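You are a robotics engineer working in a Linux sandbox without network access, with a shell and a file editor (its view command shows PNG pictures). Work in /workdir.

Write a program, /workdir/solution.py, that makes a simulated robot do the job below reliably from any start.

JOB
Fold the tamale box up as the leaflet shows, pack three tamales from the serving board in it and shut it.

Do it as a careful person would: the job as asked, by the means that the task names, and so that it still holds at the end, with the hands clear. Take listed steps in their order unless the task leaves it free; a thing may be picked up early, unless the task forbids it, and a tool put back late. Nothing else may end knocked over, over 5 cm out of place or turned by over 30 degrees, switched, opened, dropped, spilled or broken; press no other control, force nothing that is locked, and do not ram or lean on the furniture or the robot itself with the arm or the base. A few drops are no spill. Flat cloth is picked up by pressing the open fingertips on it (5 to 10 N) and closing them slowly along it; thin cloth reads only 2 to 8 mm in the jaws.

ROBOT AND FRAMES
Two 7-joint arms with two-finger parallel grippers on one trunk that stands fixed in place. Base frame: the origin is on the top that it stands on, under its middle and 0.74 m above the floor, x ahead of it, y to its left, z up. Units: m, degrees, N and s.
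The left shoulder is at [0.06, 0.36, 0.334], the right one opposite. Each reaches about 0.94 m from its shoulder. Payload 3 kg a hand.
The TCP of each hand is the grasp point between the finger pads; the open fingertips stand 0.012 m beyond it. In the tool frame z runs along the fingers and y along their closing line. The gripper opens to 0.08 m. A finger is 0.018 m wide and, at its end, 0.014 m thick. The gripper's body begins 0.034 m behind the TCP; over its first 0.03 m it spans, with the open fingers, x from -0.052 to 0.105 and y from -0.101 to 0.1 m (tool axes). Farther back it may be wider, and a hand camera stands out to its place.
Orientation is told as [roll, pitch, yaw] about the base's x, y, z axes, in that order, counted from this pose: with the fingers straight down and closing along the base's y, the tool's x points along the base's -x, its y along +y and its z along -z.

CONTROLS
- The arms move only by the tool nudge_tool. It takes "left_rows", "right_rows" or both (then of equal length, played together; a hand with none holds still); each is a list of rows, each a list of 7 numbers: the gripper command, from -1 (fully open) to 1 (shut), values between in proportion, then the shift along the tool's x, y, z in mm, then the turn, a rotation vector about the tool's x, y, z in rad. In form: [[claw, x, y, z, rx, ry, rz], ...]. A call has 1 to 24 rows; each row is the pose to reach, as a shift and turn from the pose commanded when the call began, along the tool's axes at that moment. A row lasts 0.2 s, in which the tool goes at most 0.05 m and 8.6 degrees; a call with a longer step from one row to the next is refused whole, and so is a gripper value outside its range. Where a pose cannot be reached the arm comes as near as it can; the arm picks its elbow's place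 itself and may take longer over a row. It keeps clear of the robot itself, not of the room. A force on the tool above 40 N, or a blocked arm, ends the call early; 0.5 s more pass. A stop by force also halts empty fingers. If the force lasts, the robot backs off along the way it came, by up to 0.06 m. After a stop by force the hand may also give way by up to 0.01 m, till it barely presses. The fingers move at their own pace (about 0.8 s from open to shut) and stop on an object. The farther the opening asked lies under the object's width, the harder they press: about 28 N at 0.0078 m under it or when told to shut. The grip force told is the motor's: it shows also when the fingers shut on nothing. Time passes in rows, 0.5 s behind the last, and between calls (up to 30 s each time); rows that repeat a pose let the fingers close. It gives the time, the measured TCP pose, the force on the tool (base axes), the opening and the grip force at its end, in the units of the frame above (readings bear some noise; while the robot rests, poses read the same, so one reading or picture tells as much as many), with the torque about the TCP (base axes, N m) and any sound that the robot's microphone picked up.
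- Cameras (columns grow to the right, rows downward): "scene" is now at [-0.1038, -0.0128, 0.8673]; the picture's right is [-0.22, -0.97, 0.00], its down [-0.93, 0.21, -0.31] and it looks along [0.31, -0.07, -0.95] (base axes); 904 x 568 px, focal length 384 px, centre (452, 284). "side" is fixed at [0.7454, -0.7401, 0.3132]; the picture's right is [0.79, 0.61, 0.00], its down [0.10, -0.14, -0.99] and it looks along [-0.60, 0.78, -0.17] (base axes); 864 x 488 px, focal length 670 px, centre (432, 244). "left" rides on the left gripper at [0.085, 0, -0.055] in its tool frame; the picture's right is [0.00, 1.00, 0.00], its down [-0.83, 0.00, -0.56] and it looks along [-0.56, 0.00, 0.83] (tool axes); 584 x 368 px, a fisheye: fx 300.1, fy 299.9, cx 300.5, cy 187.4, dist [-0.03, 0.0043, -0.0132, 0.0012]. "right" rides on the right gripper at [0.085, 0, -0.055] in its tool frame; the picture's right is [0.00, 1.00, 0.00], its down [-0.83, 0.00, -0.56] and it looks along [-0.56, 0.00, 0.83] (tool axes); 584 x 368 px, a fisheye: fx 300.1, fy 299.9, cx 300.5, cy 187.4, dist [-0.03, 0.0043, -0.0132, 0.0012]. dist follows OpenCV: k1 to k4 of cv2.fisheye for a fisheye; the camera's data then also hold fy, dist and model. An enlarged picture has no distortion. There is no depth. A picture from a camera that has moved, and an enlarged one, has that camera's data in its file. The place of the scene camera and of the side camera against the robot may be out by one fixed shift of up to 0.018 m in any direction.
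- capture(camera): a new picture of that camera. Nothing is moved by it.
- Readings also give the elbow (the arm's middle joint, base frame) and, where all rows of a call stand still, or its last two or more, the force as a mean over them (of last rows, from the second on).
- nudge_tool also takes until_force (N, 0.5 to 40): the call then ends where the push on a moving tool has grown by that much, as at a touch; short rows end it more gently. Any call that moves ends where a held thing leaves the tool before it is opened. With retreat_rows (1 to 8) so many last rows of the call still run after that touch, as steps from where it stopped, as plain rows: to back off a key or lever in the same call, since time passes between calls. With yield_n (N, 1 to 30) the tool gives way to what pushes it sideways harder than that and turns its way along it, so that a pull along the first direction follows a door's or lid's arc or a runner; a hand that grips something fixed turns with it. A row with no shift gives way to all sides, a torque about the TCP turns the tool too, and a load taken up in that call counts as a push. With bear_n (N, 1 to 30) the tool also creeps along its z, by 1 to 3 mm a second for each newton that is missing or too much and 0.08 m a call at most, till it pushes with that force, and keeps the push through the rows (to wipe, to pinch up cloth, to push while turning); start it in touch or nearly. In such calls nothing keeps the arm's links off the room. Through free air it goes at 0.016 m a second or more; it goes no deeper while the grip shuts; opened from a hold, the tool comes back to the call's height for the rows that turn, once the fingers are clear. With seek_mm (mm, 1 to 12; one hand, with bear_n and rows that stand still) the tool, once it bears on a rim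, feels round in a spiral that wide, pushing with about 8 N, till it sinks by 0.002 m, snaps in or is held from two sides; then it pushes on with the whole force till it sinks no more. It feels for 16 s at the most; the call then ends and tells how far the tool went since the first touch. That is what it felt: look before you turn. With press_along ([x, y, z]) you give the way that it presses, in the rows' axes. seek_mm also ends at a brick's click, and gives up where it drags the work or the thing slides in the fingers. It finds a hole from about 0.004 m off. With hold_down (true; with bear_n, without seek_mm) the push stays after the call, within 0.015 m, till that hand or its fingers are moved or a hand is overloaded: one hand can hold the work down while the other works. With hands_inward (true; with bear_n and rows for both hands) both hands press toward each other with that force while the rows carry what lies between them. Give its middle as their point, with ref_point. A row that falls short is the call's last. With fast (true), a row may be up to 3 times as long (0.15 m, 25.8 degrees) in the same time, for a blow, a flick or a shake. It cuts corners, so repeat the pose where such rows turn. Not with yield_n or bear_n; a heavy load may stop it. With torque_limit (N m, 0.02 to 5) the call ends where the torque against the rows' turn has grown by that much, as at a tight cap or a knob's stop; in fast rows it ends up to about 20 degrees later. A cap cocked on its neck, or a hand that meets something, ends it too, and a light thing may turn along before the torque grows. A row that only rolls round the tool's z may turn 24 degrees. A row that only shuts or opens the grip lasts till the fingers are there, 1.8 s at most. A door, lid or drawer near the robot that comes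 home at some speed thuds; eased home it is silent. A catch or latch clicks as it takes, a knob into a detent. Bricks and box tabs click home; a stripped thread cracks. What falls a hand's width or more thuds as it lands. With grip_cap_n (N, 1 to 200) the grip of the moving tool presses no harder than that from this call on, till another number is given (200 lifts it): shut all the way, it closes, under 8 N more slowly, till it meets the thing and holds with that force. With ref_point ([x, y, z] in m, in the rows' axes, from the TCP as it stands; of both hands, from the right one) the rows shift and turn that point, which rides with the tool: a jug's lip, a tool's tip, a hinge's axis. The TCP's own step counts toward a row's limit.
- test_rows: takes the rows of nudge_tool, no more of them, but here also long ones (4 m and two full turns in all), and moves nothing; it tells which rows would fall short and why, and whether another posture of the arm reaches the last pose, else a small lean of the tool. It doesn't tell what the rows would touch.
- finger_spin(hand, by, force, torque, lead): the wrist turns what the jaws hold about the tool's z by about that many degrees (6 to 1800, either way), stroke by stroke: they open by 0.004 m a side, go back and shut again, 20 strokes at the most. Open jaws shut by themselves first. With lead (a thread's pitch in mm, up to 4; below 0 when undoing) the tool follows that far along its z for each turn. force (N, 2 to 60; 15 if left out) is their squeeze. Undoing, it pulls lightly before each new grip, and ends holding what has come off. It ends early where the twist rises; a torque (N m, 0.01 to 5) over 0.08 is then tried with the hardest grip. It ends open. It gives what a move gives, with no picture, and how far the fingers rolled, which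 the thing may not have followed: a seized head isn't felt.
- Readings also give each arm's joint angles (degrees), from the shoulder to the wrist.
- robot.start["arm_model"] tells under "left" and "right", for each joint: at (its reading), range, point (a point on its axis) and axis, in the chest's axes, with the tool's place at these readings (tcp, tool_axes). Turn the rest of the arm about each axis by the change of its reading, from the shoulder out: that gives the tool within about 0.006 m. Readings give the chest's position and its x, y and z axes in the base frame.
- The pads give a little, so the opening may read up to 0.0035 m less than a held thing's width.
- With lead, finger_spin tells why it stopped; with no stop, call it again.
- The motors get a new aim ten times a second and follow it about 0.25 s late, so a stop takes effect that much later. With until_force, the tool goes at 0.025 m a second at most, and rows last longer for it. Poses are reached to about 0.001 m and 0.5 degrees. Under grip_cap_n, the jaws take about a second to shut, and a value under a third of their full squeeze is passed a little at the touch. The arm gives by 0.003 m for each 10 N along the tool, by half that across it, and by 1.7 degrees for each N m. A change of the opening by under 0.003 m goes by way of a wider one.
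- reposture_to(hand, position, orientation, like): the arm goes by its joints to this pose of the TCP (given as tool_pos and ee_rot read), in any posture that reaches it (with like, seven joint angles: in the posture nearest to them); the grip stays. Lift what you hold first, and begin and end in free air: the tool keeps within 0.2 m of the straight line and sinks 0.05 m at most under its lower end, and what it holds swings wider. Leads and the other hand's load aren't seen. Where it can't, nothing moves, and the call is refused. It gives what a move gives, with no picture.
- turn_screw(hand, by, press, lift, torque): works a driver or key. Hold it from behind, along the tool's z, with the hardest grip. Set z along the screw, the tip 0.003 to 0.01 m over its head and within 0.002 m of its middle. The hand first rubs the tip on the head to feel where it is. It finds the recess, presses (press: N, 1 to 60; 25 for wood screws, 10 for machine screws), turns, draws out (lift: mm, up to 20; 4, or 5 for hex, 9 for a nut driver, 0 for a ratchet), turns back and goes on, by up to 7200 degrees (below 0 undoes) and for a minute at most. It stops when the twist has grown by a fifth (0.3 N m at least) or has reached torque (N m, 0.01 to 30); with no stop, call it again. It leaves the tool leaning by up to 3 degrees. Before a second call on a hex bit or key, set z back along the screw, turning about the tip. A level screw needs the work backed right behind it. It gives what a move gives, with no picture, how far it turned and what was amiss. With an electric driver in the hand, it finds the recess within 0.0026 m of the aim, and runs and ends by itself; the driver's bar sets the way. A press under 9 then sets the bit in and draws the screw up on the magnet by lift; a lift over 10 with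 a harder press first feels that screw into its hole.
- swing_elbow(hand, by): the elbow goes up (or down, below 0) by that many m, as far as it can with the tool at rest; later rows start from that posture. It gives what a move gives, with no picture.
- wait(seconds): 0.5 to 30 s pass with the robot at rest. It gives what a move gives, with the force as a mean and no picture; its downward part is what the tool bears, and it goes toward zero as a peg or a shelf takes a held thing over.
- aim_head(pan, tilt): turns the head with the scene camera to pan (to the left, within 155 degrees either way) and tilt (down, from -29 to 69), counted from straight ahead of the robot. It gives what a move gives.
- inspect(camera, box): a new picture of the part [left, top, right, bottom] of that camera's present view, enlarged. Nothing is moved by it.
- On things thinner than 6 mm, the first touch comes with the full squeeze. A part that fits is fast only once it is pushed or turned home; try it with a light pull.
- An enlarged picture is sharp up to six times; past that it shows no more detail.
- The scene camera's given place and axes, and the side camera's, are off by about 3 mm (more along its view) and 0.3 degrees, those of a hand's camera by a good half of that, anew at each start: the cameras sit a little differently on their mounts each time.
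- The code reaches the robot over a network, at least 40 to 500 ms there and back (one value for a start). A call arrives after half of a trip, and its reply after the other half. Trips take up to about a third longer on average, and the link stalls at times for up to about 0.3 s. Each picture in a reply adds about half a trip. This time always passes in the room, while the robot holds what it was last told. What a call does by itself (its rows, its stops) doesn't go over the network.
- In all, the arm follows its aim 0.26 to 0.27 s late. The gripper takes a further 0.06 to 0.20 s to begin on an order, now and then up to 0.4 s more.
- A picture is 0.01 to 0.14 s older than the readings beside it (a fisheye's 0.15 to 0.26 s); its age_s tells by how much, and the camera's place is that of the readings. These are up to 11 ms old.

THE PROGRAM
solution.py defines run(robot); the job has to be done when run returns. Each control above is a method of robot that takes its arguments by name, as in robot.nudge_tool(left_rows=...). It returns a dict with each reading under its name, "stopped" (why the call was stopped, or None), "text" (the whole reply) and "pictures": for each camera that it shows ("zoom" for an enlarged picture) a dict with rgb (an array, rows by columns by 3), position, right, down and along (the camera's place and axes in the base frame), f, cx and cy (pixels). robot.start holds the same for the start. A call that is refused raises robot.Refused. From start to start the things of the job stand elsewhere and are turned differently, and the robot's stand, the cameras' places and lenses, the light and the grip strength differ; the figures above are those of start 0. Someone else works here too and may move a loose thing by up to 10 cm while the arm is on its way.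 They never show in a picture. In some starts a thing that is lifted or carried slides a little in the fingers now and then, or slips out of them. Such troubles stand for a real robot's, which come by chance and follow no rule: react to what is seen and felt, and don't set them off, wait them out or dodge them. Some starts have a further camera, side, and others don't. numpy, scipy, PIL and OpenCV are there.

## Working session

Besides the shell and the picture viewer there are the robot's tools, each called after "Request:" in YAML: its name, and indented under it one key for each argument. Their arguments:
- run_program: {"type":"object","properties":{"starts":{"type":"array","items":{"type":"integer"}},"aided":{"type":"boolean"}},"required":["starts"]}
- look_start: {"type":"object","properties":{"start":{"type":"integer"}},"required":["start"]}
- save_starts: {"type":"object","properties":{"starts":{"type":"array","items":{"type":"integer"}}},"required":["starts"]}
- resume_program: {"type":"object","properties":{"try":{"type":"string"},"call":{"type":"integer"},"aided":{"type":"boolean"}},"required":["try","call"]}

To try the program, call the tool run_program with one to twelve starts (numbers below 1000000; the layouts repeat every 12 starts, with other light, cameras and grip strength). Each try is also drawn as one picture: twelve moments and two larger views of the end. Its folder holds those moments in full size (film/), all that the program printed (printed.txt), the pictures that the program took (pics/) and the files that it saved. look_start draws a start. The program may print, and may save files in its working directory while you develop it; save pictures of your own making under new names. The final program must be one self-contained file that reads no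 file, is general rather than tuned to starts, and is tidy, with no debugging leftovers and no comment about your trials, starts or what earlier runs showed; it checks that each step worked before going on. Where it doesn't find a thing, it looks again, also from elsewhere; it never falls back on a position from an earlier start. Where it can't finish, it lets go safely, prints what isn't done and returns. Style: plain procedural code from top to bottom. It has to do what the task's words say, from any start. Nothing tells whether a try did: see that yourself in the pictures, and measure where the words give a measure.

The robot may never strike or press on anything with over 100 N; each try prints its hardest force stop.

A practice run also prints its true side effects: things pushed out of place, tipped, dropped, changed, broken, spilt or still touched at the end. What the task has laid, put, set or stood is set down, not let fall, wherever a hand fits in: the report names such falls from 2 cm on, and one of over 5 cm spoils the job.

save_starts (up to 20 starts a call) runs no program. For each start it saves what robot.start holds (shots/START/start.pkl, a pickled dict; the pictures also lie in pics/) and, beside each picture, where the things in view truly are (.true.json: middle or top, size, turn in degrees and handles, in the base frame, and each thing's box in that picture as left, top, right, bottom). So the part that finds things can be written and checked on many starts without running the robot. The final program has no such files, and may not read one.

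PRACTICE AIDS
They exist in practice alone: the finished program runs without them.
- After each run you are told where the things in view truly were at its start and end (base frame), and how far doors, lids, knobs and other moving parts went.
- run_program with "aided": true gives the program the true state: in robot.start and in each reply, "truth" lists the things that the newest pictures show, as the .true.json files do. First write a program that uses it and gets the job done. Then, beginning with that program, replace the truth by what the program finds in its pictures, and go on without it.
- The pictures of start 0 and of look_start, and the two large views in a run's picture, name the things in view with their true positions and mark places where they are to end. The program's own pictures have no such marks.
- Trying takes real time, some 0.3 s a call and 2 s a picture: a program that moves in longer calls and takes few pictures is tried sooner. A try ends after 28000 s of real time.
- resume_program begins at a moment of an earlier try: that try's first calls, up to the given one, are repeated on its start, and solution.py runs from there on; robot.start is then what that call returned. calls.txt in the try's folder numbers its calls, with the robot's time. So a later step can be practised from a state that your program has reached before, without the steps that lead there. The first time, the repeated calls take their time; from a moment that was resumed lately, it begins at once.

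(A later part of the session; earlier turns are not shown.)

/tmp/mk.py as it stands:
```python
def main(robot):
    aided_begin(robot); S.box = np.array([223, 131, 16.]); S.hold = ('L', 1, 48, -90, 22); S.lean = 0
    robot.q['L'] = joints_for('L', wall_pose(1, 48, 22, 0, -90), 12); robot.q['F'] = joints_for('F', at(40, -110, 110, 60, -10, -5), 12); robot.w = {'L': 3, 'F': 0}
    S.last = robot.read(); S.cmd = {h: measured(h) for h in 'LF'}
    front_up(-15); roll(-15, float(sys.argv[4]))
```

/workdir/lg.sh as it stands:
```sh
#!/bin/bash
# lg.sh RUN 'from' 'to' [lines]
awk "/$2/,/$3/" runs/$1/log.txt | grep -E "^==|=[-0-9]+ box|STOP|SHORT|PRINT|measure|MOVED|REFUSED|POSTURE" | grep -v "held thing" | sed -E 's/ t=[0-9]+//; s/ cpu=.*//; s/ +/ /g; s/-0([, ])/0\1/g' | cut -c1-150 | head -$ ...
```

```bash
cd /workdir && cat p/e_steps.py
```

```text
# ---------------------------------------------------------------- the steps of the job

def raise_far_wall():
    slide_blank(165, 115, 7)
    grip('F', OPEN)
    go('F', at(-55, -5, 60, 15), 25)
    rest_on('F', -55, -5, 15)
    grip('L', SHUT)
    go('L', at(165, 5, 100, 0, 15), 37)
    raise_panel('L', 'far', 5, 52, (0, 0, 0), (0, 28, 0), 14, 85)
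    aside('L')
    lift('F', 90)
    aside('F')


def crease_far_wall():
    """Bends the far wall past upright, and draws the blank out so that there is room at its near wall."""
    pinch('L', -45, 24, 0, 0, 20, out=14, width=72)
    carry(box_pose(), 26, count=7)
    carry((227, 135, 11))
    release()
    place((213, 134, 10))


def raise_near_wall():
    if not is_near(213, 134, 10, 14, 7):
        crease_far_wall()
        S.box['far'] = 64
        locate('far')
    grip('F', SHUT)
    go('F', at(-143, -15, 80, 0, 15), 30)
    move(F=[at(-153, -15, 30, 0, 15)])
    grip('L', claw(36))
    go('L', at(70, -10, 90, -30, 10), 35)
    rest_on('L', 58, -10, -30)
    raise_panel('F', 'near', -15, 52, (0, 15, 0), (0, -4, 0), 14, 118, 155)
    go('F', pose(130, 0, 110, 30, 15), 20)
    aside('F')
    lift('L', 25)
    move(L=[at(65, -35, 95, -45, 12)])
    aside('L')


def ready_for_back_ear():
    if not is_near(*EARS_PLACE, 9, 5):
        pinch('L', -40, 22, np.interp(S.box['x'], [180, 210], [2, 10]), 0, 4, out=6, width=72)
        carry(np.add(EARS_PLACE, [7, 0, 0]), 0)
        release()
        S.box['far'] = 64
        locate('far')


def fold_far_back_ear():
    ready_for_back_ear()
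    grip('F', OPEN)
    go('F', at(0, -90, 90, 35), 33)
    rest_on('F', 0, -90, 35)
    bear('F', 18)
    fold_back_ear('L', 'far', 0, (6, 28, -1), (6, 28, -1), 29)
    aside('L')
    lift('F', 90)
    aside('F')


def fold_near_back_ear():
    ready_for_back_ear()
    grip('L', claw(74))
    go('L', at(96, 198, 80, 0, 29), 29)
    rest_on('L', 84, 198, 0, 29)
    bear('L', 18)
    halfway = at(-20, -40, 140, 80, 5, -5)
    go('F', halfway, 40)
    fold_back_ear('F', 'near', 42, (90, -11, -4), (90, -2, -5), 55)
    go('F', halfway, 40)
    aside('F')
    lift('L', 60)
    aside('L')


def outer_finger(x, y, z, width=0, lean_x=0, lean_y=0):
    """F's pose with the outside corner of its finger on the box's side at a point."""
    p, R = at(x, y, z, 0, lean_x, lean_y)
    return p - (width / 2 + 14) * R[:, 1], R, claw(width)


def inner_finger(y, z, width):
    """F's pose with the pad of its finger on the side away from the box at a point."""
    p, R = at(-15, y, z)
    return p + width / 2 * R[:, 1], R, claw(width)


def take_far_wall():
    if not S.hold:
        pinch('L', 48, 22, np.interp(S.box['x'], [180, 210], [2, 10]), 0, 4, out=6, width=72, enter=-40)


def hold_for_front():
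    """L holds the blank down by the far wall, with F ready ahead of the front wall."""
    take_far_wall()
    if not is_near(*FRONT_PLACE, 1, 1):
        carry(FRONT_PLACE, 0)
        bear('L', 15)
        S.hold['r'] = tip(S.aim['L'])[2] - 1.5
        grip('F', SHUT)
        go('F', outer_finger(-15, -196, 60), 10)


def fold_front_ears():
    take_far_wall()
    if S.box['far_front_ear'] < 50:
        carry((200, 88, -3), 0)
        fold_front_ear(1, 114, (93, -13, -12), 20)
    if S.box['near_front_ear'] < 50:
        carry((228, 150, 16), 8)
        fold_front_ear(-1, 132, (93, -8, -12), 8)
        go('F', at(-20, -150, 100, 45, -5, -5), 10)
    hold_for_front()


def crease_front():
    """Pushes on the front's free edge till it curls up, then pushes its outer half upright."""
    hold_for_front()
    low = skim_table('F', lambda z: outer_finger(-15, -196, z))
    y = -181.3
    move(F=[outer_finger(-15, -196, low)] * 2 + [outer_finger(-15, y, low)], step=1, settle=3)
    for _ in range(3):
        miss = 5 + force('F')[1]
        if miss < 1:
            break
        y += min(miss / 2, 3)
        move(F=[outer_finger(-15, y, low)], step=1, settle=2)
    path = []
    for a in range(1, 15):
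        c, n = cs(a * np.array([1, 1.85, 2.6]))
        path.append(outer_finger(-15, y + 109 - c @ [51.5, 7, 50.5] + a / 8, low + n @ [51.5, 7, 49]))
    move(F=path, settle=1)
    move(F=[outer_finger(-15, -150, 52), outer_finger(-15, -130, 55)], step=4, settle=1)
    move(F=[outer_finger(-15, -160, 56), outer_finger(-15, -196, 60)], step=10, settle=1)


def raise_front():
    """Pinches the front's raised half and swings the whole front up with it."""
    hold_for_front()
    move(F=[inner_finger(-190, 55, 72), inner_finger(-184, 14, 66)], step=10, settle=1)
    move(F=[inner_finger(-127 - 57 * c, 57 * n - 18, 68.4 * c) for c, n in map(cs, range(35, 91, 5))], step=6, settle=4)
    if not 1.2 < opening('F') < 5:
        raise Trouble('the front is not between the fingers')
    move(F=[(*at(-15, -75.5 - 51.5 * c, 39 + 51.5 * n), SHUT) for c, n in map(cs, range(5, 91, 5))], step=6, settle=2)
    move(F=[inner_finger(-85, 90, 25), inner_finger(-105, 90, 45), inner_finger(-130, 95, 70),
            inner_finger(-150, 120, 70), outer_finger(-15, -160, 115), outer_finger(-15, -160, 50)], step=12, settle=1)


def roll_front():
    """Rolls the front over the ears, squeezes the double wall flat and presses its tabs into their slots."""
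    hold_for_front()
    if S.box['front'] < 80:
        lead_in = [(-15, -100, 52, 0, 0, -6), (-30, -74, 62, 12, -3, -12), (-45, -54, 68, 28, -7, -15)]
    else:
        lead_in = [(-30, -100, 85, 28, -7, -15), (-45, -40, 85, 32, -7, -15)]
    for point in lead_in + [(-45, -36, 66, 32, -7, -15), (-45, -24, 58, 42, -7, -15), (-45, -22, 44, 43, -7, -12),
                            (-45, -26, 32, 38, -7, -8), (-45, -32, 22, 31, -7, -4), (-45, -42, 21.5, 21, -7, 0)]:
        move(F=[outer_finger(*point)], step=4, settle=2)

    def inside(y, z, width, closing=None):
        return (*outer_finger(-45, y, z, width, -7)[:2], claw(closing or width))

    for rise in (0, 1, 2, 3, 3, 4, 4, 4):
        move(F=[inside(-42, 22, 21), inside(-48, 24 + rise, 15), inside(-53, 24.5 + rise, 9)],
             step=2, settle=1, may_stop=True)
        grip('F', SHUT, 3, may_stop=True)
        flat = opening('F') < 11.5
        if flat:
            grip('F', claw(6), 3, may_stop=True)
            for _ in range(3):
                if tip(measured('F'))[2] > 14:
                    move(F=[inside(-53, 3, 9, 6)], step=1.5, settle=2, until_force=30)
        move(F=[inside(-53, 20, 9, 20), inside(-38, 22, 28)], step=4, may_stop=True)
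        if flat and S.clicks >= 2:
            break
    else:
        raise Trouble('the tabs do not click home')
    S.box.update(near=90, far_front_ear=90, near_front_ear=90, front=90, rim=86, inner=94)
    lift('F', 70)
    aside('F')
    carry(LIFTING_PLACE)
    release()


def lid_point(back, lid, s):
    """(y, z) of the point s along the lid from its hinge, at these angles of the back wall and the lid."""
    return np.array([74, 1.5]) + 54 * np.array(cs(back)) + s * np.array(cs(back + lid))


def on_flap(back, flap, r, width):
    """L's pose round the flap, with the fingertips r from its crease."""
    y, z = lid_point(back, 0, 137) + r * np.array(cs(back + flap))
    return (*at(-45, y, z, -180, 0, 90 - back - flap), claw(width))


def hook(back, lean, s, gap=0):
    """L's pose with one of its open fingers behind the lid, s from its hinge."""
    c, n = cs(back)
    p, R = at(-55, *(lid_point(back, 0, s) + (1.5 + gap) * np.array([n, -c])), -180, -12 * n, lean)
    return p + 38 * R[:, 1], R, claw(76)


def hold_tray_up():
    """F holds the tray up with the lid's end toward L."""
    if not S.hold:
        bring_tray(*LIFTING_PLACE)
        pinch('F', -45, 24, 0, -9, 45, hover=(25, 25))
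        hoist()
        carry((290, -140, 20, OVER_BOARD))
        carry(LID_PLACE)


def raise_back():
    """L takes the lid and the back wall up from behind, while F tips the tray toward it and back."""
    hold_tray_up()
    start = max(S.box['back'], 0)
    carry((340, -310, 20, 110, 42 - start))
    grip('L', claw(76))
    go('L', hook(start, 85 - start, 215, 28), 53)
    follow_slip()
    move(L=[hook(start, 85 - start, 144, 26)], step=12, settle=1)
    carry(LID_PLACE, count=14,
          partner=lambda t: hook(start - 4 + (97 - start) * t, 85 - start - (48 - start) * t, 143 - 9 * t))
    move(L=[hook(93 - 58 * t, 37 + 15 * t, 134 + 8 * t) for t in shares(7)], step=14, turn=4)
    move(L=[hook(35, 54, 150, 25), on_flap(35, 0, 70, 76)], step=20)
    aside('L')


def fold_flap():
    """L pinches the flap and bends it over, while F tips the tray to give it room."""
    hold_tray_up()
    start = max(S.box['flap'], 0)
    grip('L', claw(60))
    go('L', on_flap(S.box['back'], start, 70, 60), 53)
    follow_slip('back')
    back = S.box['back']
    move(L=[on_flap(back, start, 58, 60), on_flap(back, start, 20, 60)], step=10, settle=1)
    move(L=[on_flap(back, start, 20, width) for width in (45, 30, 15, 5)], settle=3)
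    carry((340, -295, 20, 100, 20), partner=lambda t: on_flap(back * (1 - t), start + (60 - start) * t, 20, 5), count=8)
    carry((340, -285, 20, 85, -8), partner=lambda t: on_flap(0, 60 + 66 * t, 20, 5), count=8)
    carry(LID_PLACE, partner=lambda t: on_flap(14 * t, 126 - 68 * t, 20, 5 + 20 * t), count=8)
    move(L=[on_flap(14, 58, 20, 50), on_flap(14, 58, 65, 60)], step=15)
    aside('L')


def ready_for_wing():
    """Brings the tray to its place for the wings, and returns a pose by way of which F gets to them."""
    bring_tray(*WINGS_PLACE, level=False)
    move(L=[(*S.aim['L'], SHUT)], F=[(*S.aim['F'], SHUT)])
    return at(0, 40, 170, 80, 5, -5)


def fold_near_wing():
    halfway = ready_for_wing()
    press_lid('L', 60, 216, (-50, 16, -15), 33)
    go('F', halfway, 35)
    go('F', against([-131, 214, 60], [-X, Z], 90, 0, -2), 38)
    raise_panel('F', 'near_wing', 214, 44, (90, 0, -2), (90, -28, 1), 7, 118, 172, 12)
    lift('L', 70)
    aside('L')
    go('F', halfway, 35)
    aside('F')


def fold_far_wing():
    go('F', ready_for_wing(), 35)
    press_lid('F', -50, 208, (52, -2, -16), 39)
    go('L', against([131, 210, 80], [X, Z], 0, 3, -5), 14)
    raise_panel('L', 'far_wing', 210, 44, (0, 3, -5), (0, 28, -5), 14, 118, 172, 4)
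    lift('F', 70)
    aside('L')
    go('F', at(60, 0, 170, 80, 5, 5), 40)
    aside('F')


def sort_tamales(view):
    """The places (-1, 0, 1 across the box) in which tamales lie well, and the others as (x, y, yaw), nearest first."""
    filled, loose = [], []
    B, origin = box_frame(S.box)
    for x, y, yaw in find_tamales(view, 200, -130, 190):
        across, along, _ = B.T @ ([x, y, 0] - origin)
        if abs(across) < 72 and abs(along) < 22 and abs(yaw - S.box['yaw']) < 14:
            filled.append(np.sign(across) if abs(across) > 22 else 0)
        else:
            loose.append((x, y, yaw))
    return filled, sorted(loose, key=lambda t: -t[0] - 3 * t[1])


def spread_tamales():
    """Pushes the two outer tamales apart with the fingers, to make room between them."""
    move(L=[(*at(0, 3, 130, -90), SHUT)], step=25, settle=1)
    confirm_place('L')
    move(L=[at(0, 3, 40, -90)], step=25)
    move(L=[at(0, 3, 9, -90)], step=6, settle=1)
    move(L=[(*at(0, 3, 9, -90), claw(width)) for width in (8, 16, 24, 32, 37, 41)], settle=3)
    move(L=[(*at(0, 3, 9, -90), claw(36)), at(0, 3, 130, -90)], step=25)


def take_tamale(view, x, y, yaw, others):
    """Lifts a tamale seen in a view, and tells how far one end of it hangs down if it lay propped up."""
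    def hand(height):
        return pose(x, y, height, yaw - 90, np.clip((90 - x) / 15, 0, 5), 6)

    room = min([99] + [np.hypot(other[0] - x, (other[1] - y) / 3) for other in others])
    wide = claw(np.clip(2 * room - 72, 42, 58))
    grip('L', wide)
    go('L', hand(130), np.interp(x, [20, 220], [55, 20]))
    (x, y, z, yaw, tilt), clear = fit_tamale([view, look('L')], x, y, yaw)
    if clear < 0.07:
        raise Trouble('a tamale is no longer where it was')
    level, sag = (18, 0) if z < 38 and abs(tilt) < 20 else (z - 6, 10 + 52 * abs(cs(tilt)[1]))
    move(L=[hand(level + 24 + sag)], step=25, settle=2)
    for low in (level, level - 9):
        move(L=[hand(low)], step=5, settle=1, until_force=8)
        if tip(measured('L'))[2] > low + 5:
            raise Trouble('a finger met something beside the tamale')
        grip('L', claw(24), 4)
        if 28 < opening('L') < 42:
            S.hold = dict(hand='L', thing='tamale')
            move(L=[hand(82 + sag)], step=15)
            return sag
        grip('L', wide, 3)
    raise Trouble('the tamale is not between the fingers')


def put_tamale(slot, sag):
    for _ in range(3):
        move(L=[at(37 * slot, 3, 82 + sag, -90, 0, 7)], step=20, settle=1)
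        if not has_moved('L'):
            break
    move(L=[at(37 * slot, 3, 34 + sag, -90, 0, 7)], step=12, settle=1)
    lay_tamale(9)
    move(L=[at(37 * slot, 3, 130, -90, 0, 7)], step=20)


def pack():
    bring_tray(*PACKING_PLACE)
    go('F', pose(470, -400, 280, 30), 15)
    for _ in range(5):
        view = close_look((200, -130, 0))
        filled, loose = sort_tamales(view)
        if len(filled) == 3:
            return
        if not loose:
            raise Trouble('no further tamale is to be seen')
        slot = next(slot for slot in (1, -1, 0) if slot not in filled)
        if slot == 0:
            spread_tamales()
        put_tamale(slot, take_tamale(view, *loose[0], loose[1:]))
        aside('L')
        locate()
    raise Trouble('the tamales do not lie side by side in the box')


def behind_lid(back, lid, x, s, yaw, lean_x, lean_y):
    """L's pose with its shut fingers against the lid from behind, their ends at x and s from its hinge."""
    slope = max(back + lid, 90 - lean_y)
    c, n = cs(slope)
    normal = np.array([0, n, -c])
    point = np.array([x, *lid_point(back, lid, 137)]) - (137 - s) * np.array([0, c, n])
    return against(point + 1.5 * normal, [normal], yaw, lean_x, lean_y)


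def astride(lid, s, width=None, lean=None):
    """L's pose over the lid's hinge: one fingertip on the lid, s from it, the other behind the back wall."""
    c, n = cs(91 + lid)
    clearance = 2.5 if lean is None else 2.5 + 14 * max(0, cs(89 - lid - lean)[1])
    touch = lid_point(91, lid, s) + clearance * np.array([n, -c])
    if lean is None:
        gap = np.array([74.8, 45]) - touch
        width, lean = np.hypot(*gap), np.degrees(np.arctan2(-gap[1], gap[0]))
    c, n = cs(lean)
    return (*at(15, *(touch + width / 2 * np.array([c, -n])), 0, 8, lean), claw(width))


def ahead(y, z, lean):
    """F's pose with the side of one open finger at a point ahead of the box."""
    p, R = against([45, y, z], [-Y], 92, 10, lean)
    return p - 46 * R[:, 1], R, claw(78)


def tucking(lid, flap, r):
    c, n = cs(91 + lid + flap)
    y, z = lid_point(91, lid, 137) + r * np.array([c, n]) + 1.5 * np.array([n, -c])
    return ahead(y, z - 2.5, -16)


def shut():
    """L lowers the lid and holds the box from behind, while F bends the flap in behind the front wall."""
    bring_tray(*PACKING_PLACE)
    locate('back', 'lid')
    move(L=[(*S.aim['L'], SHUT)], F=[(*S.aim['F'], claw(78))])
    go('F', ahead(-86, 90, -8), 30)
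    confirm_place('F')
    move(F=[ahead(-84, 20, -8), ahead(-76.5, 20, -8)], step=10, settle=1)
    back, lid = S.box['back'] - 3, S.box['lid']
    if lid < 20:
        start = behind_lid(back, 0, 39, 128, -95, 18, 16)
        go('L', shifted(start, y=22, z=60), 35)
        move(L=[shifted(start, y=22), start], step=10)
        move(L=[behind_lid(back + (91 - back) * t, 8 * t, 39, min(128, 150 - 30 * t), -95, 18 - 5 * t * t,
                           16 + 8 * min(1, 2 * t)) for t in shares(8)], step=10, settle=1)
        move(L=[behind_lid(91, 8 + 40 * t, 39 - 24 * t, 120 - 28 * t, -95 + 95 * max(0, 1.5 * t - 0.5), 13 - 5 * t, 24)
                for t in shares(12)], step=8, settle=1)
    else:
        go('L', shifted(behind_lid(back, lid, 15, 92, 0, 8, 24), y=25, z=25), 35)
        move(L=[behind_lid(back + (91 - back) * t, lid + (48 - lid) * t, 15, 92, 0, 8, 24)
                for t in np.linspace(0, 1, 6)], step=6, settle=1)
    move(L=[astride(48, 90, width, 24) for width in range(6, 79, 6)], step=6, settle=2)
    if np.linalg.norm(force('L')) > 12:
        raise Trouble('the lid does not give way')
    move(F=[ahead(-104, 24, -10), ahead(-120, 60, -12), ahead(-118, 95, -16)], step=10)
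    move(L=[astride(53, 82, 78, 26), astride(58, 72, 78, 29), astride(62, 63, 78, 33), astride(62, 62)],
         step=4, turn=2, settle=2)
    S.box.update(back=90, lid=62)
    if has_moved('F'):
        move(L=[astride(62, 62)], step=2, settle=1)
    move(F=[tucking(62, 45, 36)], step=10)
    for flap, r in ((75, 31), (90, 28), (106, 26)):
        move(F=[tucking(62, flap, r)], step=4, settle=2)
    for lid in (67, 72, 76):
        move(F=[tucking(lid, 106 - 0.3 * (lid - 62), 25)], L=[astride(lid, 62)], step=3, settle=2)
    move(F=[ahead(-100, 68, -16), ahead(-105, 120, -12)], step=10)
    move(L=[astride(lid, 62) for lid in (80, 84, 88, 91)], step=3, settle=3)
    move(L=[astride(88, 62, 76, 8)], step=3)
    lift('L', 70)
    aside('L')
    aside('F')


# what is to be done, the step that does it, and the angles that the creases must then have at least
STEPS = [
    ('raise the far wall', raise_far_wall, dict(far=33)),
    ('crease the far wall', crease_far_wall, dict(far=54)),
    ('raise the near wall', raise_near_wall, dict(near=68, near_front_ear=-25, near_back_ear=-25)),
    ('fold the far back ear in', fold_far_back_ear, dict(far=45, far_back_ear=78)),
    ('fold the near back ear in', fold_near_back_ear, dict(near=56, near_back_ear=78)),
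    ('fold the front ears in', fold_front_ears, dict(near=58, far_front_ear=50, near_front_ear=50)),
    ('crease the front', crease_front, dict(rim=24)),
    ('raise the front', raise_front, dict(near=50, front=25)),
    ('roll the front over', roll_front, dict(front=80)),
    ('raise the back wall', raise_back, dict(back=22)),
    ('fold the flap', fold_flap, dict(back=0, flap=48)),
    ('raise the back wall again', raise_back, dict(back=22)),
    ('fold the near wing', fold_near_wing, dict(near_wing=85)),
    ('fold the far wing', fold_far_wing, dict(far_wing=85)),
    ('pack three tamales', pack, {}),
    ('shut the box', shut, dict(back=78, lid=82)),
]


def achieve(what, step, least):
    """Does a step, and again if need be, till the pictures show that it has worked."""
    for _ in range(6):
        try:
            step()
            S.box.update({crease: angle + 10 for crease, angle in least.items()})
            locate(*least)
            if all(S.box[crease] >= angle for crease, angle in least.items()):
                return
            print(f'Trying to {what}: the card is not bent far enough.')
        except Trouble as trouble:
            print(f'Trying to {what}: {trouble}.')
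        let_go()
        locate(*{'far': 0, **least})
    raise Unfinished('six attempts failed')


def run(robot):
    S.robot, S.last, S.hold, S.clicks = robot, robot.start, None, 0
    S.seats = {camera: np.zeros(6) for camera in 'SLF'}
    S.box = dict.fromkeys((*POSE, *PANELS), 0.0)
    set_mirror(1)
    to_do = list(STEPS)
    try:
        survey()
        while to_do:
            achieve(*to_do[0])
            del to_do[0]
        print('The box is folded, packed with three tamales and shut.')
    except (Trouble, Unfinished, robot.Refused) as reason:
        let_go()
        print(f'Stopped: {reason}. Not done:', ', '.join(what for what, _, _ in to_do) + '.')
```

```bash
cd /workdir && ./lg.sh 100_start134 '== fold the far back ear' '== fold the near back' 90
```

```text
== fold the far back ear in.5
 measure #30 SL share=0.85 err [0.6 -1.5 -0.1] 
pinch:963 L=83,-40,23 f=0,0,0 w=2.7 | F=99 box=209,135,8
ready_for_back_ear:1202 L=87,-40,24 f=0,0,0 w=2.7 | F=89 box=192,77,0
release:1009 L=96,-40,24 f=0,0,0 w=60.4 | F=65 box=189,78,-1
 measure #31 S share=0.99 err [-0.0 -1.4 -0.1] F=66(65)
 measure #33 SF share=0.97 err [0.3 -1.6 -0.0] 
fold_back_ear:1075 go L | MOVED box leaflet [2.0 0.0 0.0] box=189,78,-1
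fold_back_ear:1076 L=117,111,13 f=0,0,1 w=0.0 | MOVED box leaflet [8.0 0.0 0.0] box=189,78,-1
fold_back_ear:1077 L=80,34,28 f=0,0,0 w=0.0 | F=56 Fbe=172 box=188,78,-1
fold_back_ear:1078 L=105,111,90 f=-1,0,0 w=0.0 | Fbe=91 box=188,78,-1
 measure #34 S share=0.98 err [-0.2 -1.4 -0.2] F=57(56) Fbe=91(91)
== fold the near back ear in.5
```

```bash
cd /workdir && ./lg.sh 100_start134 '== fold the far wing' '== pack three' 130
```

```text
== fold the far wing.4
 measure #78 SF share=0.25 err [8.4 9.9 4.9] 
 measure #78 SF share=0.94 tipped=29(28) back=0 err [-0.3 -0.2 -0.3 0.7] 
 measure #79 S share=0.39 err [7.8 6.0 6.2] Fw=77(1)
 measure #79 S share=1.00 tipped=29(28) back=0 err [-0.5 0.2 -0.3 0.7] Fw=0(1)
PRINT Trying to fold the far wing: the card is not bent far enough.
 measure #80 S share=0.39 err [7.7 5.8 6.2] F=83(89) Fw=77(1)
 measure #80 S share=1.00 tipped=29(28) back=0 err [-0.3 0.2 -0.3 0.8] F=91(89) Fw=-0(1)
 measure #82 SF share=0.24 err [8.2 9.8 4.7] 
 measure #82 SF share=0.95 tipped=29(28) back=0 err [-0.3 -0.1 -0.3 0.6] 
raise_panel:920 L=106,210,38 f=0,0,0 w=0.0 | Fw=9 box=175,-19,-3 up=34 tilt=28
 STOP in row 16 (right hand): the force on the tool passed its limit at 46 N (the readings are from after th
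raise_panel:925 L=77,210,27 f=4,-1,-1 w=0.1 | Fw=108 box=171,-20,-4 up=34 tilt=28
raise_panel:928 L=52,209,12 f=6,0,4 w=0.0 | Fw=165 box=171,-20,-4 up=34 tilt=28
raise_panel:931 L=51,209,10 f=3,3,13 w=0.0 | Fw=172 box=171,-20,-4 up=34 tilt=28
raise_panel:935 L=111,209,71 f=0,0,0 w=0.0 | Fw=95 box=171,-20,-4 up=34 tilt=28
fold_far_wing:1430 go L | back=25 box=173,-30,-4 tilt=1
 measure #83 S share=0.77 err [0.1 -0.9 0.5] Fw=100(95)
 measure #83 S share=0.53 tipped=12(0) back=0 err [-6.4 -1.7 -5.3 15.4] Fw=82(95)
== pack three tamales.4
```

```bash
cd /workdir && cat lg.sh; echo; awk '/== fold the far wing/,/== pack three/' runs/100_start134/log.txt | cut -c1-260 | head -90
```

```text
#!/bin/bash
# lg.sh RUN 'from' 'to' [lines]
awk "/$2/,/$3/" runs/$1/log.txt | grep -E "^==|=[-0-9]+ box|STOP|SHORT|PRINT|measure|MOVED|REFUSED|POSTURE" | grep -v "held thing" | sed -E 's/ t=[0-9]+//; s/ cpu=.*//; s/ +/ /g; s/-0([, ])/0\1/g' | cut -c1-150 | head -${4:-60}

== fold the far wing t=815.4
ready_for_wing:1408 t=818 L=143,229,270 f=-0,0,0 w=0.0 F=166,-191,190 f=-0,0,-0 w=0.2 |  box=181,-21,-3 up=34 tilt=28
fold_far_wing:1425 t=821 go F  |  box=181,-21,-3 up=34 tilt=28
press_lid:1052 t=824 go F  |  box=181,-21,-3 up=34 tilt=28
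   measure #78 SF share=0.25 err [8.4 9.9 4.9]  cpu=0.2
   measure #78 SF share=0.94 tipped=29(28) back=0 err [-0.3 -0.2 -0.3 0.7]  cpu=0.2
rest_on:867 t=828 F=-50,208,15 f=0,0,0 w=0.2 |  box=181,-21,-3 up=34 tilt=28
rest_on:868 t=830 F=-49,208,7 f=2,-0,4 w=0.2 |  box=181,-21,-3 up=34 tilt=28
fold_far_wing:1427 t=832 go L  |  box=181,-21,-3 up=34 tilt=28
skim_table:882 t=834 L=140,209,13 f=1,0,-0 w=0.0 |  box=181,-21,-3 up=34 tilt=28
skim_table:883 t=836 L=140,209,4 f=0,0,-0 w=0.0 |  box=181,-21,-3 up=34 tilt=28
skim_table:885 t=838 L=140,210,2 f=-0,0,1 w=0.0 |  box=181,-21,-3 up=34 tilt=28
bear:877 t=840 F=-50,208,5 f=2,-4,18 w=0.2 |  box=180,-21,-3 up=34 tilt=28
bear:877 t=842 F=-50,208,5 f=2,-5,21 w=0.2 |  box=180,-21,-3 up=34 tilt=28
raise_panel:910 t=846 L=134,210,3 f=9,-1,1 w=0.0 |  box=180,-21,-3 up=34 tilt=28
raise_panel:916 t=848 L=133,210,4 f=11,0,1 w=0.0 |  box=179,-21,-3 up=34 tilt=28
raise_panel:916 t=849 L=132,211,4 f=13,0,1 w=0.0 |  box=178,-21,-3 up=34 tilt=28
raise_panel:920 t=854 L=105,210,37 f=-1,-1,0 w=0.0 |  box=178,-21,-3 up=34 tilt=28
raise_panel:922 t=856 L=138,210,26 f=-1,-0,-0 w=0.0 |  box=178,-20,-3 up=34 tilt=28
raise_panel:923 t=858 L=138,210,8 f=-0,0,0 w=0.0 |  box=178,-20,-3 up=34 tilt=28
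raise_panel:925 t=863 L=77,210,29 f=-0,0,0 w=0.0 |  box=178,-20,-3 up=34 tilt=28
raise_panel:928 t=867 L=50,209,11 f=-0,-0,0 w=0.0 |  box=178,-20,-3 up=34 tilt=28
raise_panel:931 t=869 L=51,210,8 f=-1,1,2 w=0.0 |  box=178,-20,-3 up=34 tilt=28
raise_panel:935 t=874 L=112,209,71 f=-0,1,-0 w=0.0 |  box=178,-20,-3 up=34 tilt=28
fold_far_wing:1429 t=877 F=-48,208,68 f=-0,0,-0 w=0.2 |  box=178,-21,-3 up=34 tilt=28
fold_far_wing:1430 t=879 go L  |  box=178,-21,-3 up=34 tilt=28
fold_far_wing:1431 t=882 go F  |  box=178,-21,-3 up=34 tilt=28
fold_far_wing:1432 t=885 go F  |  box=178,-21,-3 up=34 tilt=28
   measure #79 S share=0.39 err [7.8 6.0 6.2] Fw=77(1) cpu=0.4
   measure #79 S share=1.00 tipped=29(28) back=0 err [-0.5 0.2 -0.3 0.7] Fw=0(1) cpu=0.5
PRINT Trying to fold the far wing: the card is not bent far enough.
   measure #80 S share=0.39 err [7.7 5.8 6.2] F=83(89) Fw=77(1) cpu=0.8
   measure #80 S share=1.00 tipped=29(28) back=0 err [-0.3 0.2 -0.3 0.8] F=91(89) Fw=-0(1) cpu=0.7
ready_for_wing:1408 t=889 L=145,229,270 f=0,-0,0 w=0.0 F=169,-190,190 f=0,-0,0 w=0.2 |  box=178,-21,-3 up=34 tilt=28
fold_far_wing:1425 t=892 go F  |  box=178,-21,-3 up=34 tilt=28
press_lid:1052 t=895 go F  |  box=178,-21,-3 up=34 tilt=28
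   measure #82 SF share=0.24 err [8.2 9.8 4.7]  cpu=0.2
   measure #82 SF share=0.95 tipped=29(28) back=0 err [-0.3 -0.1 -0.3 0.6]  cpu=0.2
rest_on:867 t=900 F=-50,208,15 f=0,-0,-0 w=0.2 |  box=178,-21,-3 up=34 tilt=28
rest_on:868 t=901 F=-50,207,7 f=-1,-0,3 w=0.2 |  box=178,-20,-3 up=34 tilt=28
fold_far_wing:1427 t=904 go L  |  box=178,-20,-3 up=34 tilt=28
skim_table:882 t=906 L=139,210,12 f=-0,0,-1 w=0.0 |  box=178,-20,-3 up=34 tilt=28
skim_table:883 t=907 L=140,210,3 f=0,0,-0 w=0.0 |  box=178,-20,-3 up=34 tilt=28
skim_table:885 t=909 L=140,210,3 f=0,-0,-0 w=0.0 |  box=178,-20,-3 up=34 tilt=28
bear:877 t=911 F=-50,208,5 f=1,-7,19 w=0.2 |  box=178,-20,-3 up=34 tilt=28
bear:877 t=913 F=-50,208,5 f=2,-7,22 w=0.2 |  box=178,-20,-3 up=34 tilt=28
raise_panel:910 t=917 L=134,211,4 f=11,1,0 w=0.0 |  box=177,-20,-3 up=34 tilt=28
raise_panel:916 t=918 L=134,211,4 f=13,0,0 w=0.0 |  box=177,-20,-3 up=34 tilt=28
raise_panel:920 t=923 L=106,210,38 f=0,-0,0 w=0.0 | Fw=9 box=175,-19,-3 up=34 tilt=28
raise_panel:922 t=926 L=138,211,26 f=-1,-0,-0 w=0.0 |  box=175,-19,-3 up=34 tilt=28
raise_panel:923 t=927 L=137,211,8 f=-0,-0,0 w=0.0 |  box=175,-19,-3 up=34 tilt=28
   STOP in row 16 (right hand): the force on the tool passed its limit at 46 N (the readings are from after th
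raise_panel:925 t=936 L=77,210,27 f=4,-1,-1 w=0.1 | Fw=108 box=171,-20,-4 up=34 tilt=28
raise_panel:928 t=940 L=52,209,12 f=6,-0,4 w=0.0 | Fw=165 box=171,-20,-4 up=34 tilt=28
raise_panel:931 t=942 L=51,209,10 f=3,3,13 w=0.0 | Fw=172 box=171,-20,-4 up=34 tilt=28
raise_panel:935 t=946 L=111,209,71 f=-0,-0,0 w=0.0 | Fw=95 box=171,-20,-4 up=34 tilt=28
fold_far_wing:1429 t=949 F=-48,207,63 f=0,0,-1 w=0.2 |  box=173,-29,-4 up=7 tilt=6
fold_far_wing:1430 t=952 go L  | back=25 box=173,-30,-4 tilt=1
fold_far_wing:1431 t=955 go F  |  box=173,-30,-4
fold_far_wing:1432 t=957 go F  |  box=173,-30,-4
   measure #83 S share=0.77 err [0.1 -0.9 0.5] Fw=100(95) cpu=0.5
   measure #83 S share=0.53 tipped=12(0) back=0 err [-6.4 -1.7 -5.3 15.4] Fw=82(95) cpu=0.6
== pack three tamales t=957.4
```

```bash
cd /workdir && awk '/== fold the far wing/,/== pack three/' runs/100_start106/log.txt | cut -c1-260 | head -70
```

```text
== fold the far wing t=787.6
pinch:957 t=790 F=149,-191,190 f=0,0,-0 w=50.3 |  box=187,-35,-2
pinch:958 t=792 go F  |  box=187,-35,-2
   measure #81 SF share=0.63 err [1.8 -0.8 1.1]  cpu=0.2
   measure #81 SF share=0.23 tipped=30(0) back=0 err [-7.7 0.9 -7.0 36.8]  cpu=0.2
   measure #81 SF share=0.63 err [1.8 -0.8 1.1]  cpu=0.1
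   measure #81 SF share=0.20 tipped=16(0) back=0 err [-3.0 -7.3 -3.3 20.0]  cpu=0.2
pinch:960 t=796 F=86,-45,24 f=1,-0,-0 w=50.3 |  box=187,-35,-2
pinch:962 t=798 F=86,-45,24 f=-0,-0,0 w=24.3 |  box=187,-35,-2
pinch:963 t=801 F=86,-45,24 f=0,-0,0 w=2.8 |  box=188,-36,-1
bring_tray:1043 t=803 F=86,-45,25 f=-0,-0,-0 w=2.8 |  box=175,-30,-3
release:1009 t=805 F=96,-45,26 f=-0,-0,0 w=60.1 |  box=176,-30,-3
release:1011 t=807 F=96,-45,86 f=0,-0,0 w=60.1 |  box=176,-30,-3
release:1012 t=809 go F  |  box=176,-30,-3
   measure #82 S share=0.76 err [1.9 -0.6 1.1]  cpu=0.1
   measure #82 S share=0.44 tipped=14(0) back=0 err [-6.8 -1.4 -6.3 18.5]  cpu=0.1
ready_for_wing:1408 t=811 L=150,226,270 f=-0,-0,-0 w=0.0 F=163,-194,190 f=-0,0,0 w=0.0 |  box=176,-30,-3
fold_far_wing:1425 t=813 go F  |  box=176,-30,-3
press_lid:1052 t=816 go F  |  box=176,-30,-3
   measure #84 SF share=0.57 err [1.9 -0.3 1.0]  cpu=0.2
   measure #84 SF share=0.39 tipped=13(0) back=0 err [-1.8 -6.3 -2.7 17.1]  cpu=0.2
   measure #84 SF share=0.57 err [1.9 -0.3 1.0]  cpu=0.2
   measure #84 SF share=0.39 tipped=13(0) back=0 err [-1.8 -6.3 -2.7 17.1]  cpu=0.2
rest_on:867 t=820 F=-50,208,14 f=0,0,0 w=0.0 | back=25 Nw=92 box=176,-25,-3 up=27 tilt=21
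rest_on:868 t=822 F=-50,208,7 f=1,0,2 w=0.0 |  box=176,-22,-3 up=31 tilt=25
fold_far_wing:1427 t=824 go L  |  box=176,-23,-3 up=31 tilt=25
skim_table:882 t=826 L=140,209,13 f=-0,0,0 w=0.0 |  box=176,-23,-3 up=31 tilt=25
skim_table:883 t=827 L=140,209,4 f=0,-0,0 w=0.0 |  box=176,-23,-3 up=31 tilt=25
skim_table:885 t=829 L=140,210,2 f=-0,0,0 w=0.0 |  box=176,-23,-3 up=31 tilt=25
bear:877 t=831 F=-51,208,5 f=2,-2,16 w=0.0 |  box=176,-23,-3 up=31 tilt=25
bear:877 t=832 F=-51,207,5 f=3,-7,25 w=0.0 |  box=176,-22,-3 up=31 tilt=25
raise_panel:910 t=836 L=135,211,3 f=12,1,0 w=0.0 | Fw=2 box=175,-22,-3 up=31 tilt=25
raise_panel:916 t=838 L=135,211,3 f=13,2,0 w=0.0 |  box=174,-22,-3 up=31 tilt=25
raise_panel:920 t=842 L=104,210,37 f=-0,0,0 w=0.0 | Fw=8 box=173,-22,-3 up=31 tilt=25
raise_panel:922 t=844 L=138,210,25 f=0,-0,0 w=0.0 |  box=173,-22,-3 up=31 tilt=25
raise_panel:923 t=846 L=138,210,7 f=1,-1,-1 w=0.0 |  box=173,-22,-3 up=31 tilt=25
   STOP in row 15 (left hand): the force on the tool passed its limit at 42 N (the readings are from after the
raise_panel:925 t=853 L=77,210,28 f=-0,-0,-0 w=0.0 | Fw=28 box=171,-22,-3 up=31 tilt=25
raise_panel:928 t=857 L=50,210,12 f=0,-0,-0 w=0.0 |  box=171,-22,-3 up=31 tilt=25
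raise_panel:931 t=859 L=50,210,8 f=-0,-0,2 w=0.0 |  box=171,-22,-3 up=31 tilt=25
raise_panel:935 t=863 L=113,210,72 f=-0,0,-1 w=0.0 |  box=171,-22,-3 up=31 tilt=25
fold_far_wing:1429 t=865 F=-50,208,65 f=-1,-0,0 w=0.0 | back=24 box=173,-30,-3 up=7 tilt=6
fold_far_wing:1430 t=868 go L  |  box=173,-30,-3
fold_far_wing:1431 t=870 go F  |  box=173,-30,-3
fold_far_wing:1432 t=873 go F  |  box=173,-30,-3
   measure #85 S share=0.73 err [1.6 -0.8 1.4] Fw=5(27) cpu=0.5
   measure #85 S share=0.45 tipped=12(0) back=0 err [-5.1 -1.4 -5.1 15.2] Fw=96(27) cpu=0.5
PRINT Trying to fold the far wing: the card is not bent far enough.
   measure #86 S share=0.72 err [1.4 -0.8 1.3] F=89(89) Fw=5(27) cpu=1.0
   measure #86 S share=0.53 tipped=4(0) back=0 err [1.1 -4.5 -0.6 5.6] F=92(89) Fw=94(27) cpu=0.8
ready_for_wing:1408 t=877 L=153,226,270 f=0,-0,-0 w=0.0 F=167,-193,190 f=0,1,-0 w=0.0 |  box=173,-30,-3
fold_far_wing:1425 t=879 go F  |  box=173,-30,-3
press_lid:1052 t=882 go F  |  box=173,-30,-3
   measure #88 SF share=0.46 err [1.4 -0.4 1.1]  cpu=0.2
   measure #88 SF share=0.39 tipped=8(0) back=0 err [-0.1 -4.7 -2.0 10.8]  cpu=0.1
   measure #88 SF share=0.46 err [1.4 -0.4 1.1]  cpu=0.1
   measure #88 SF share=0.39 tipped=8(0) back=0 err [-0.1 -4.7 -2.0 10.8]  cpu=0.1
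rest_on:867 t=886 F=-50,208,16 f=-0,-0,0 w=0.0 |  box=173,-26,-3 up=23 tilt=19
rest_on:868 t=888 F=-50,208,6 f=1,-1,3 w=0.0 |  box=173,-23,-3 up=29 tilt=24
fold_far_wing:1427 t=889 go L  |  box=173,-23,-3 up=29 tilt=24
skim_table:882 t=891 L=140,209,12 f=0,-0,1 w=0.0 |  box=173,-23,-3 up=29 tilt=24
skim_table:883 t=893 L=140,209,4 f=-0,0,-0 w=0.0 |  box=173,-23,-3 up=29 tilt=24
skim_table:885 t=895 L=140,210,2 f=-0,0,1 w=0.0 |  box=173,-23,-3 up=29 tilt=24
bear:877 t=896 F=-50,208,5 f=-0,-7,18 w=0.0 |  box=173,-23,-3 up=29 tilt=24
bear:877 t=898 F=-50,208,5 f=-0,-4,21 w=0.0 |  box=173,-23,-3 up=29 tilt=24
raise_panel:910 t=901 L=133,210,3 f=7,1,3 w=0.0 |  box=173,-23,-3 up=29 tilt=24
raise_panel:916 t=903 L=131,210,5 f=10,1,5 w=0.0 | Fw=30 box=173,-23,-3 up=29 tilt=24
raise_panel:916 t=904 L=131,210,5 f=14,3,7 w=0.0 |  box=173,-23,-3 up=29 tilt=24
raise_panel:920 t=909 L=106,210,37 f=3,0,-1 w=0.0 | Fw=78 box=173,-23,-3 up=29 tilt=24
raise_panel:922 t=911 L=138,211,26 f=-0,-1,-1 w=0.0 | Fw=38 box=173,-23,-3 up=29 tilt=24
```

```bash
cd /workdir && grep -n -A14 "def fold_near_wing" p_a/e_steps.py; grep -n -A12 "def fold_far_wing" p_a/e_steps.py; grep -n "PLACE =" p_a/a_motion.py; ls runs | tail -50 | tr '\n' ' '; cat v/mk.py | head -60
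```

```text
173:def fold_near_wing():
174-    ready_for_wing()
175-    go('L', at(60, 208, 80, -50, 16, -15), 33)
176-    rest_on('L', 60, 208, -50, 16, -15)
177-    go('F', against([-131, 206, 60], [-X, Z], 90, 0, -2), 38)
178-    raise_panel('F', 'near_wing', 206, 44, (90, 0, -2), (90, -28, 1), 7, 118, 172, 12)
179-    lift('L', 70)
180-    aside('L')
181-    go('F', at(0, 40, 130, 80, 5, -5), 35)
182-    aside('F')
183-
184-
185-def fold_far_wing():
186-    ready_for_wing()
187-    go('F', at(-50, 200, 80, 52, -2, -16), 39)
185:def fold_far_wing():
186-    ready_for_wing()
187-    go('F', at(-50, 200, 80, 52, -2, -16), 39)
188-    rest_on('F', -50, 200, 52, -2, -16)
189-    go('L', against([131, 202, 80], [X, Z], 0, 3, -5), 14)
190-    raise_panel('L', 'far_wing', 202, 44, (0, 3, -5), (0, 28, -5), 14, 118, 172, 4)
191-    lift('F', 70)
192-    aside('L')
193-    go('F', at(60, 0, 130, 80, 5, 5), 40)
194-    aside('F')
195-
196-
197-def lid_point(back, lid, s):
25:FRONT_PLACE = 227, 132, 16
26:WINGS_PLACE = 176, -22, -3
28:PACKING_PLACE = 245, -42, -2
087_start53 087_start59 087_start65 087_start71 087_start74 088_start47 088_start71 088_start72 088_start73 088_start75 088_start76 088_start78 088_start79 088_start80 088_start81 088_start82 088_start86 089_start73 090_start80 091_start80 091_start82 092_start80 092_start82 093_start100 093_start101 093_start102 093_start103 093_start104 093_start105 093_start106 093_start107 093_start108 093_start109 093_start110 093_start111 094_start106 094_start122 095_start106 095_start122 096_start106 097_start106 097_start122 098_start106 098_start122 099_start106 099_start122 100_start106 100_start131 100_start134 100_start137 """harness: kinematic run of single steps"""
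import sys,pickle; sys.path.insert(0,'/workdir/dev')
import mock, numpy as np
from scipy.spatial.transform import Rotation as Rot
def between(a, b, t): return a[0] + (b[0] - a[0]) * t, a[1] @ Rot.from_rotvec(Rot.from_matrix(a[1].T @ b[1]).as_rotvec() * t).as_matrix()
mock.between=between; mock.DOWN=np.diag([-1.,1,-1]); mock.print=lambda *a:None
SRC=open('/tmp/final.py').read()
def fresh(subs=(),box=(176,-22,-3),**angles):
    src=SRC
    for a,b in subs:
        assert a in src,a
        src=src.replace(a,b)
    g={}; exec(src,g); S=g['S']
    robot=mock.Mock(365); robot.start['arm_model']=pickle.load(open('/workdir/shots/0/start.pkl','rb'))['arm_model']
    S.robot,S.last,S.hold,S.clicks=robot,robot.start,None,2
    S.box=dict.fromkeys((*g['POSE'],*g['PANELS']),0.0); S.box.update(angles); g['place'](box); g['set_mirror'](1)
    g.update(look=lambda *a:None,close_look=lambda *a:None,locate=lambda *a:None,follow_slip=lambda *a:None,has_moved=lambda h:False)
    o=g['opening']; g['opening']=lambda h:33.5 if abs(o(h)-24)<.01 else max(o(h),2.6)
    g['bear']=lambda h,n:None
    g['aside']('L'); g['aside']('F'); robot.report()
    return g,robot
def worst(robot,keys=None):
    w=robot.worst; robot.worst={}
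    return ' '.join(f"{k}={v[0]:.0f}({v[1]})" for k,v in w.items() if v[0]<mock.LIMIT.get(k,mock.LIMIT.get(k[1:]))+8)
```

```bash
cd /workdir && for r in runs/09[4-9]_* runs/100_*; do [ -f $r/log.txt ] || continue; echo "## $r"; awk '/== fold the far wing/,/== (pack|raise)/' $r/log.txt | grep -E "raise_panel:9(1|20)|skim_table:88[45]" | cut -c1-120 | head -9; done 2>/dev/null | head -120
```

```text
## runs/094_start106
## runs/094_start122
## runs/095_start106
## runs/095_start122
## runs/097_start106
## runs/097_start122
## runs/098_start106
## runs/098_start122
## runs/099_start106
## runs/099_start122
skim_table:885 t=812 L=140,210,2 f=-4,2,9 w=0.0 |  box=179,-25,-3 up=34 tilt=28
raise_panel:910 t=819 L=134,210,3 f=10,-1,-0 w=0.0 |  box=179,-24,-3 up=34 tilt=28
raise_panel:916 t=820 L=133,210,3 f=11,1,-0 w=0.0 |  box=178,-24,-3 up=34 tilt=28
raise_panel:916 t=821 L=132,211,3 f=13,-0,-0 w=0.0 |  box=177,-24,-3 up=34 tilt=28
raise_panel:920 t=826 L=110,211,39 f=8,1,8 w=0.0 | Fw=62 box=177,-24,-3 up=34 tilt=28
## runs/100_start106
skim_table:885 t=829 L=140,210,2 f=-0,0,0 w=0.0 |  box=176,-23,-3 up=31 tilt=25
raise_panel:910 t=836 L=135,211,3 f=12,1,0 w=0.0 | Fw=2 box=175,-22,-3 up=31 tilt=25
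raise_panel:916 t=838 L=135,211,3 f=13,2,0 w=0.0 |  box=174,-22,-3 up=31 tilt=25
raise_panel:920 t=842 L=104,210,37 f=-0,0,0 w=0.0 | Fw=8 box=173,-22,-3 up=31 tilt=25
skim_table:885 t=895 L=140,210,2 f=-0,0,1 w=0.0 |  box=173,-23,-3 up=29 tilt=24
raise_panel:910 t=901 L=133,210,3 f=7,1,3 w=0.0 |  box=173,-23,-3 up=29 tilt=24
raise_panel:916 t=903 L=131,210,5 f=10,1,5 w=0.0 | Fw=30 box=173,-23,-3 up=29 tilt=24
raise_panel:916 t=904 L=131,210,5 f=14,3,7 w=0.0 |  box=173,-23,-3 up=29 tilt=24
raise_panel:920 t=909 L=106,210,37 f=3,0,-1 w=0.0 | Fw=78 box=173,-23,-3 up=29 tilt=24
## runs/100_start131
skim_table:885 t=864 L=140,210,2 f=-0,0,1 w=0.3 |  box=176,-24,-3 up=34 tilt=28
raise_panel:910 t=871 L=134,210,3 f=9,0,0 w=0.3 | Fw=2 box=176,-23,-3 up=34 tilt=28
raise_panel:916 t=873 L=133,210,3 f=12,0,-0 w=0.3 |  box=175,-23,-3 up=34 tilt=28
raise_panel:916 t=874 L=132,210,3 f=13,1,0 w=0.3 |  box=174,-23,-3 up=34 tilt=28
raise_panel:920 t=879 L=109,210,39 f=7,3,6 w=0.3 | Fw=63 box=173,-23,-3 up=34 tilt=28
## runs/100_start134
skim_table:885 t=838 L=140,210,2 f=-0,0,1 w=0.0 |  box=181,-21,-3 up=34 tilt=28
raise_panel:910 t=846 L=134,210,3 f=9,-1,1 w=0.0 |  box=180,-21,-3 up=34 tilt=28
raise_panel:916 t=848 L=133,210,4 f=11,0,1 w=0.0 |  box=179,-21,-3 up=34 tilt=28
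raise_panel:916 t=849 L=132,211,4 f=13,0,1 w=0.0 |  box=178,-21,-3 up=34 tilt=28
raise_panel:920 t=854 L=105,210,37 f=-1,-1,0 w=0.0 |  box=178,-21,-3 up=34 tilt=28
skim_table:885 t=909 L=140,210,3 f=0,-0,-0 w=0.0 |  box=178,-20,-3 up=34 tilt=28
raise_panel:910 t=917 L=134,211,4 f=11,1,0 w=0.0 |  box=177,-20,-3 up=34 tilt=28
raise_panel:916 t=918 L=134,211,4 f=13,0,0 w=0.0 |  box=177,-20,-3 up=34 tilt=28
raise_panel:920 t=923 L=106,210,38 f=0,-0,0 w=0.0 | Fw=9 box=175,-19,-3 up=34 tilt=28
## runs/100_start137
skim_table:885 t=819 L=140,210,2 f=-0,-0,-0 w=0.0 |  box=176,-23,-3 up=34 tilt=28
raise_panel:910 t=826 L=135,210,3 f=10,0,-0 w=0.0 | Fw=3 box=176,-23,-3 up=34 tilt=28
raise_panel:916 t=827 L=133,210,3 f=14,1,0 w=0.0 |  box=174,-23,-3 up=34 tilt=28
raise_panel:920 t=832 L=108,210,39 f=6,1,4 w=0.0 | Fw=63 box=173,-22,-3 up=34 tilt=28
```

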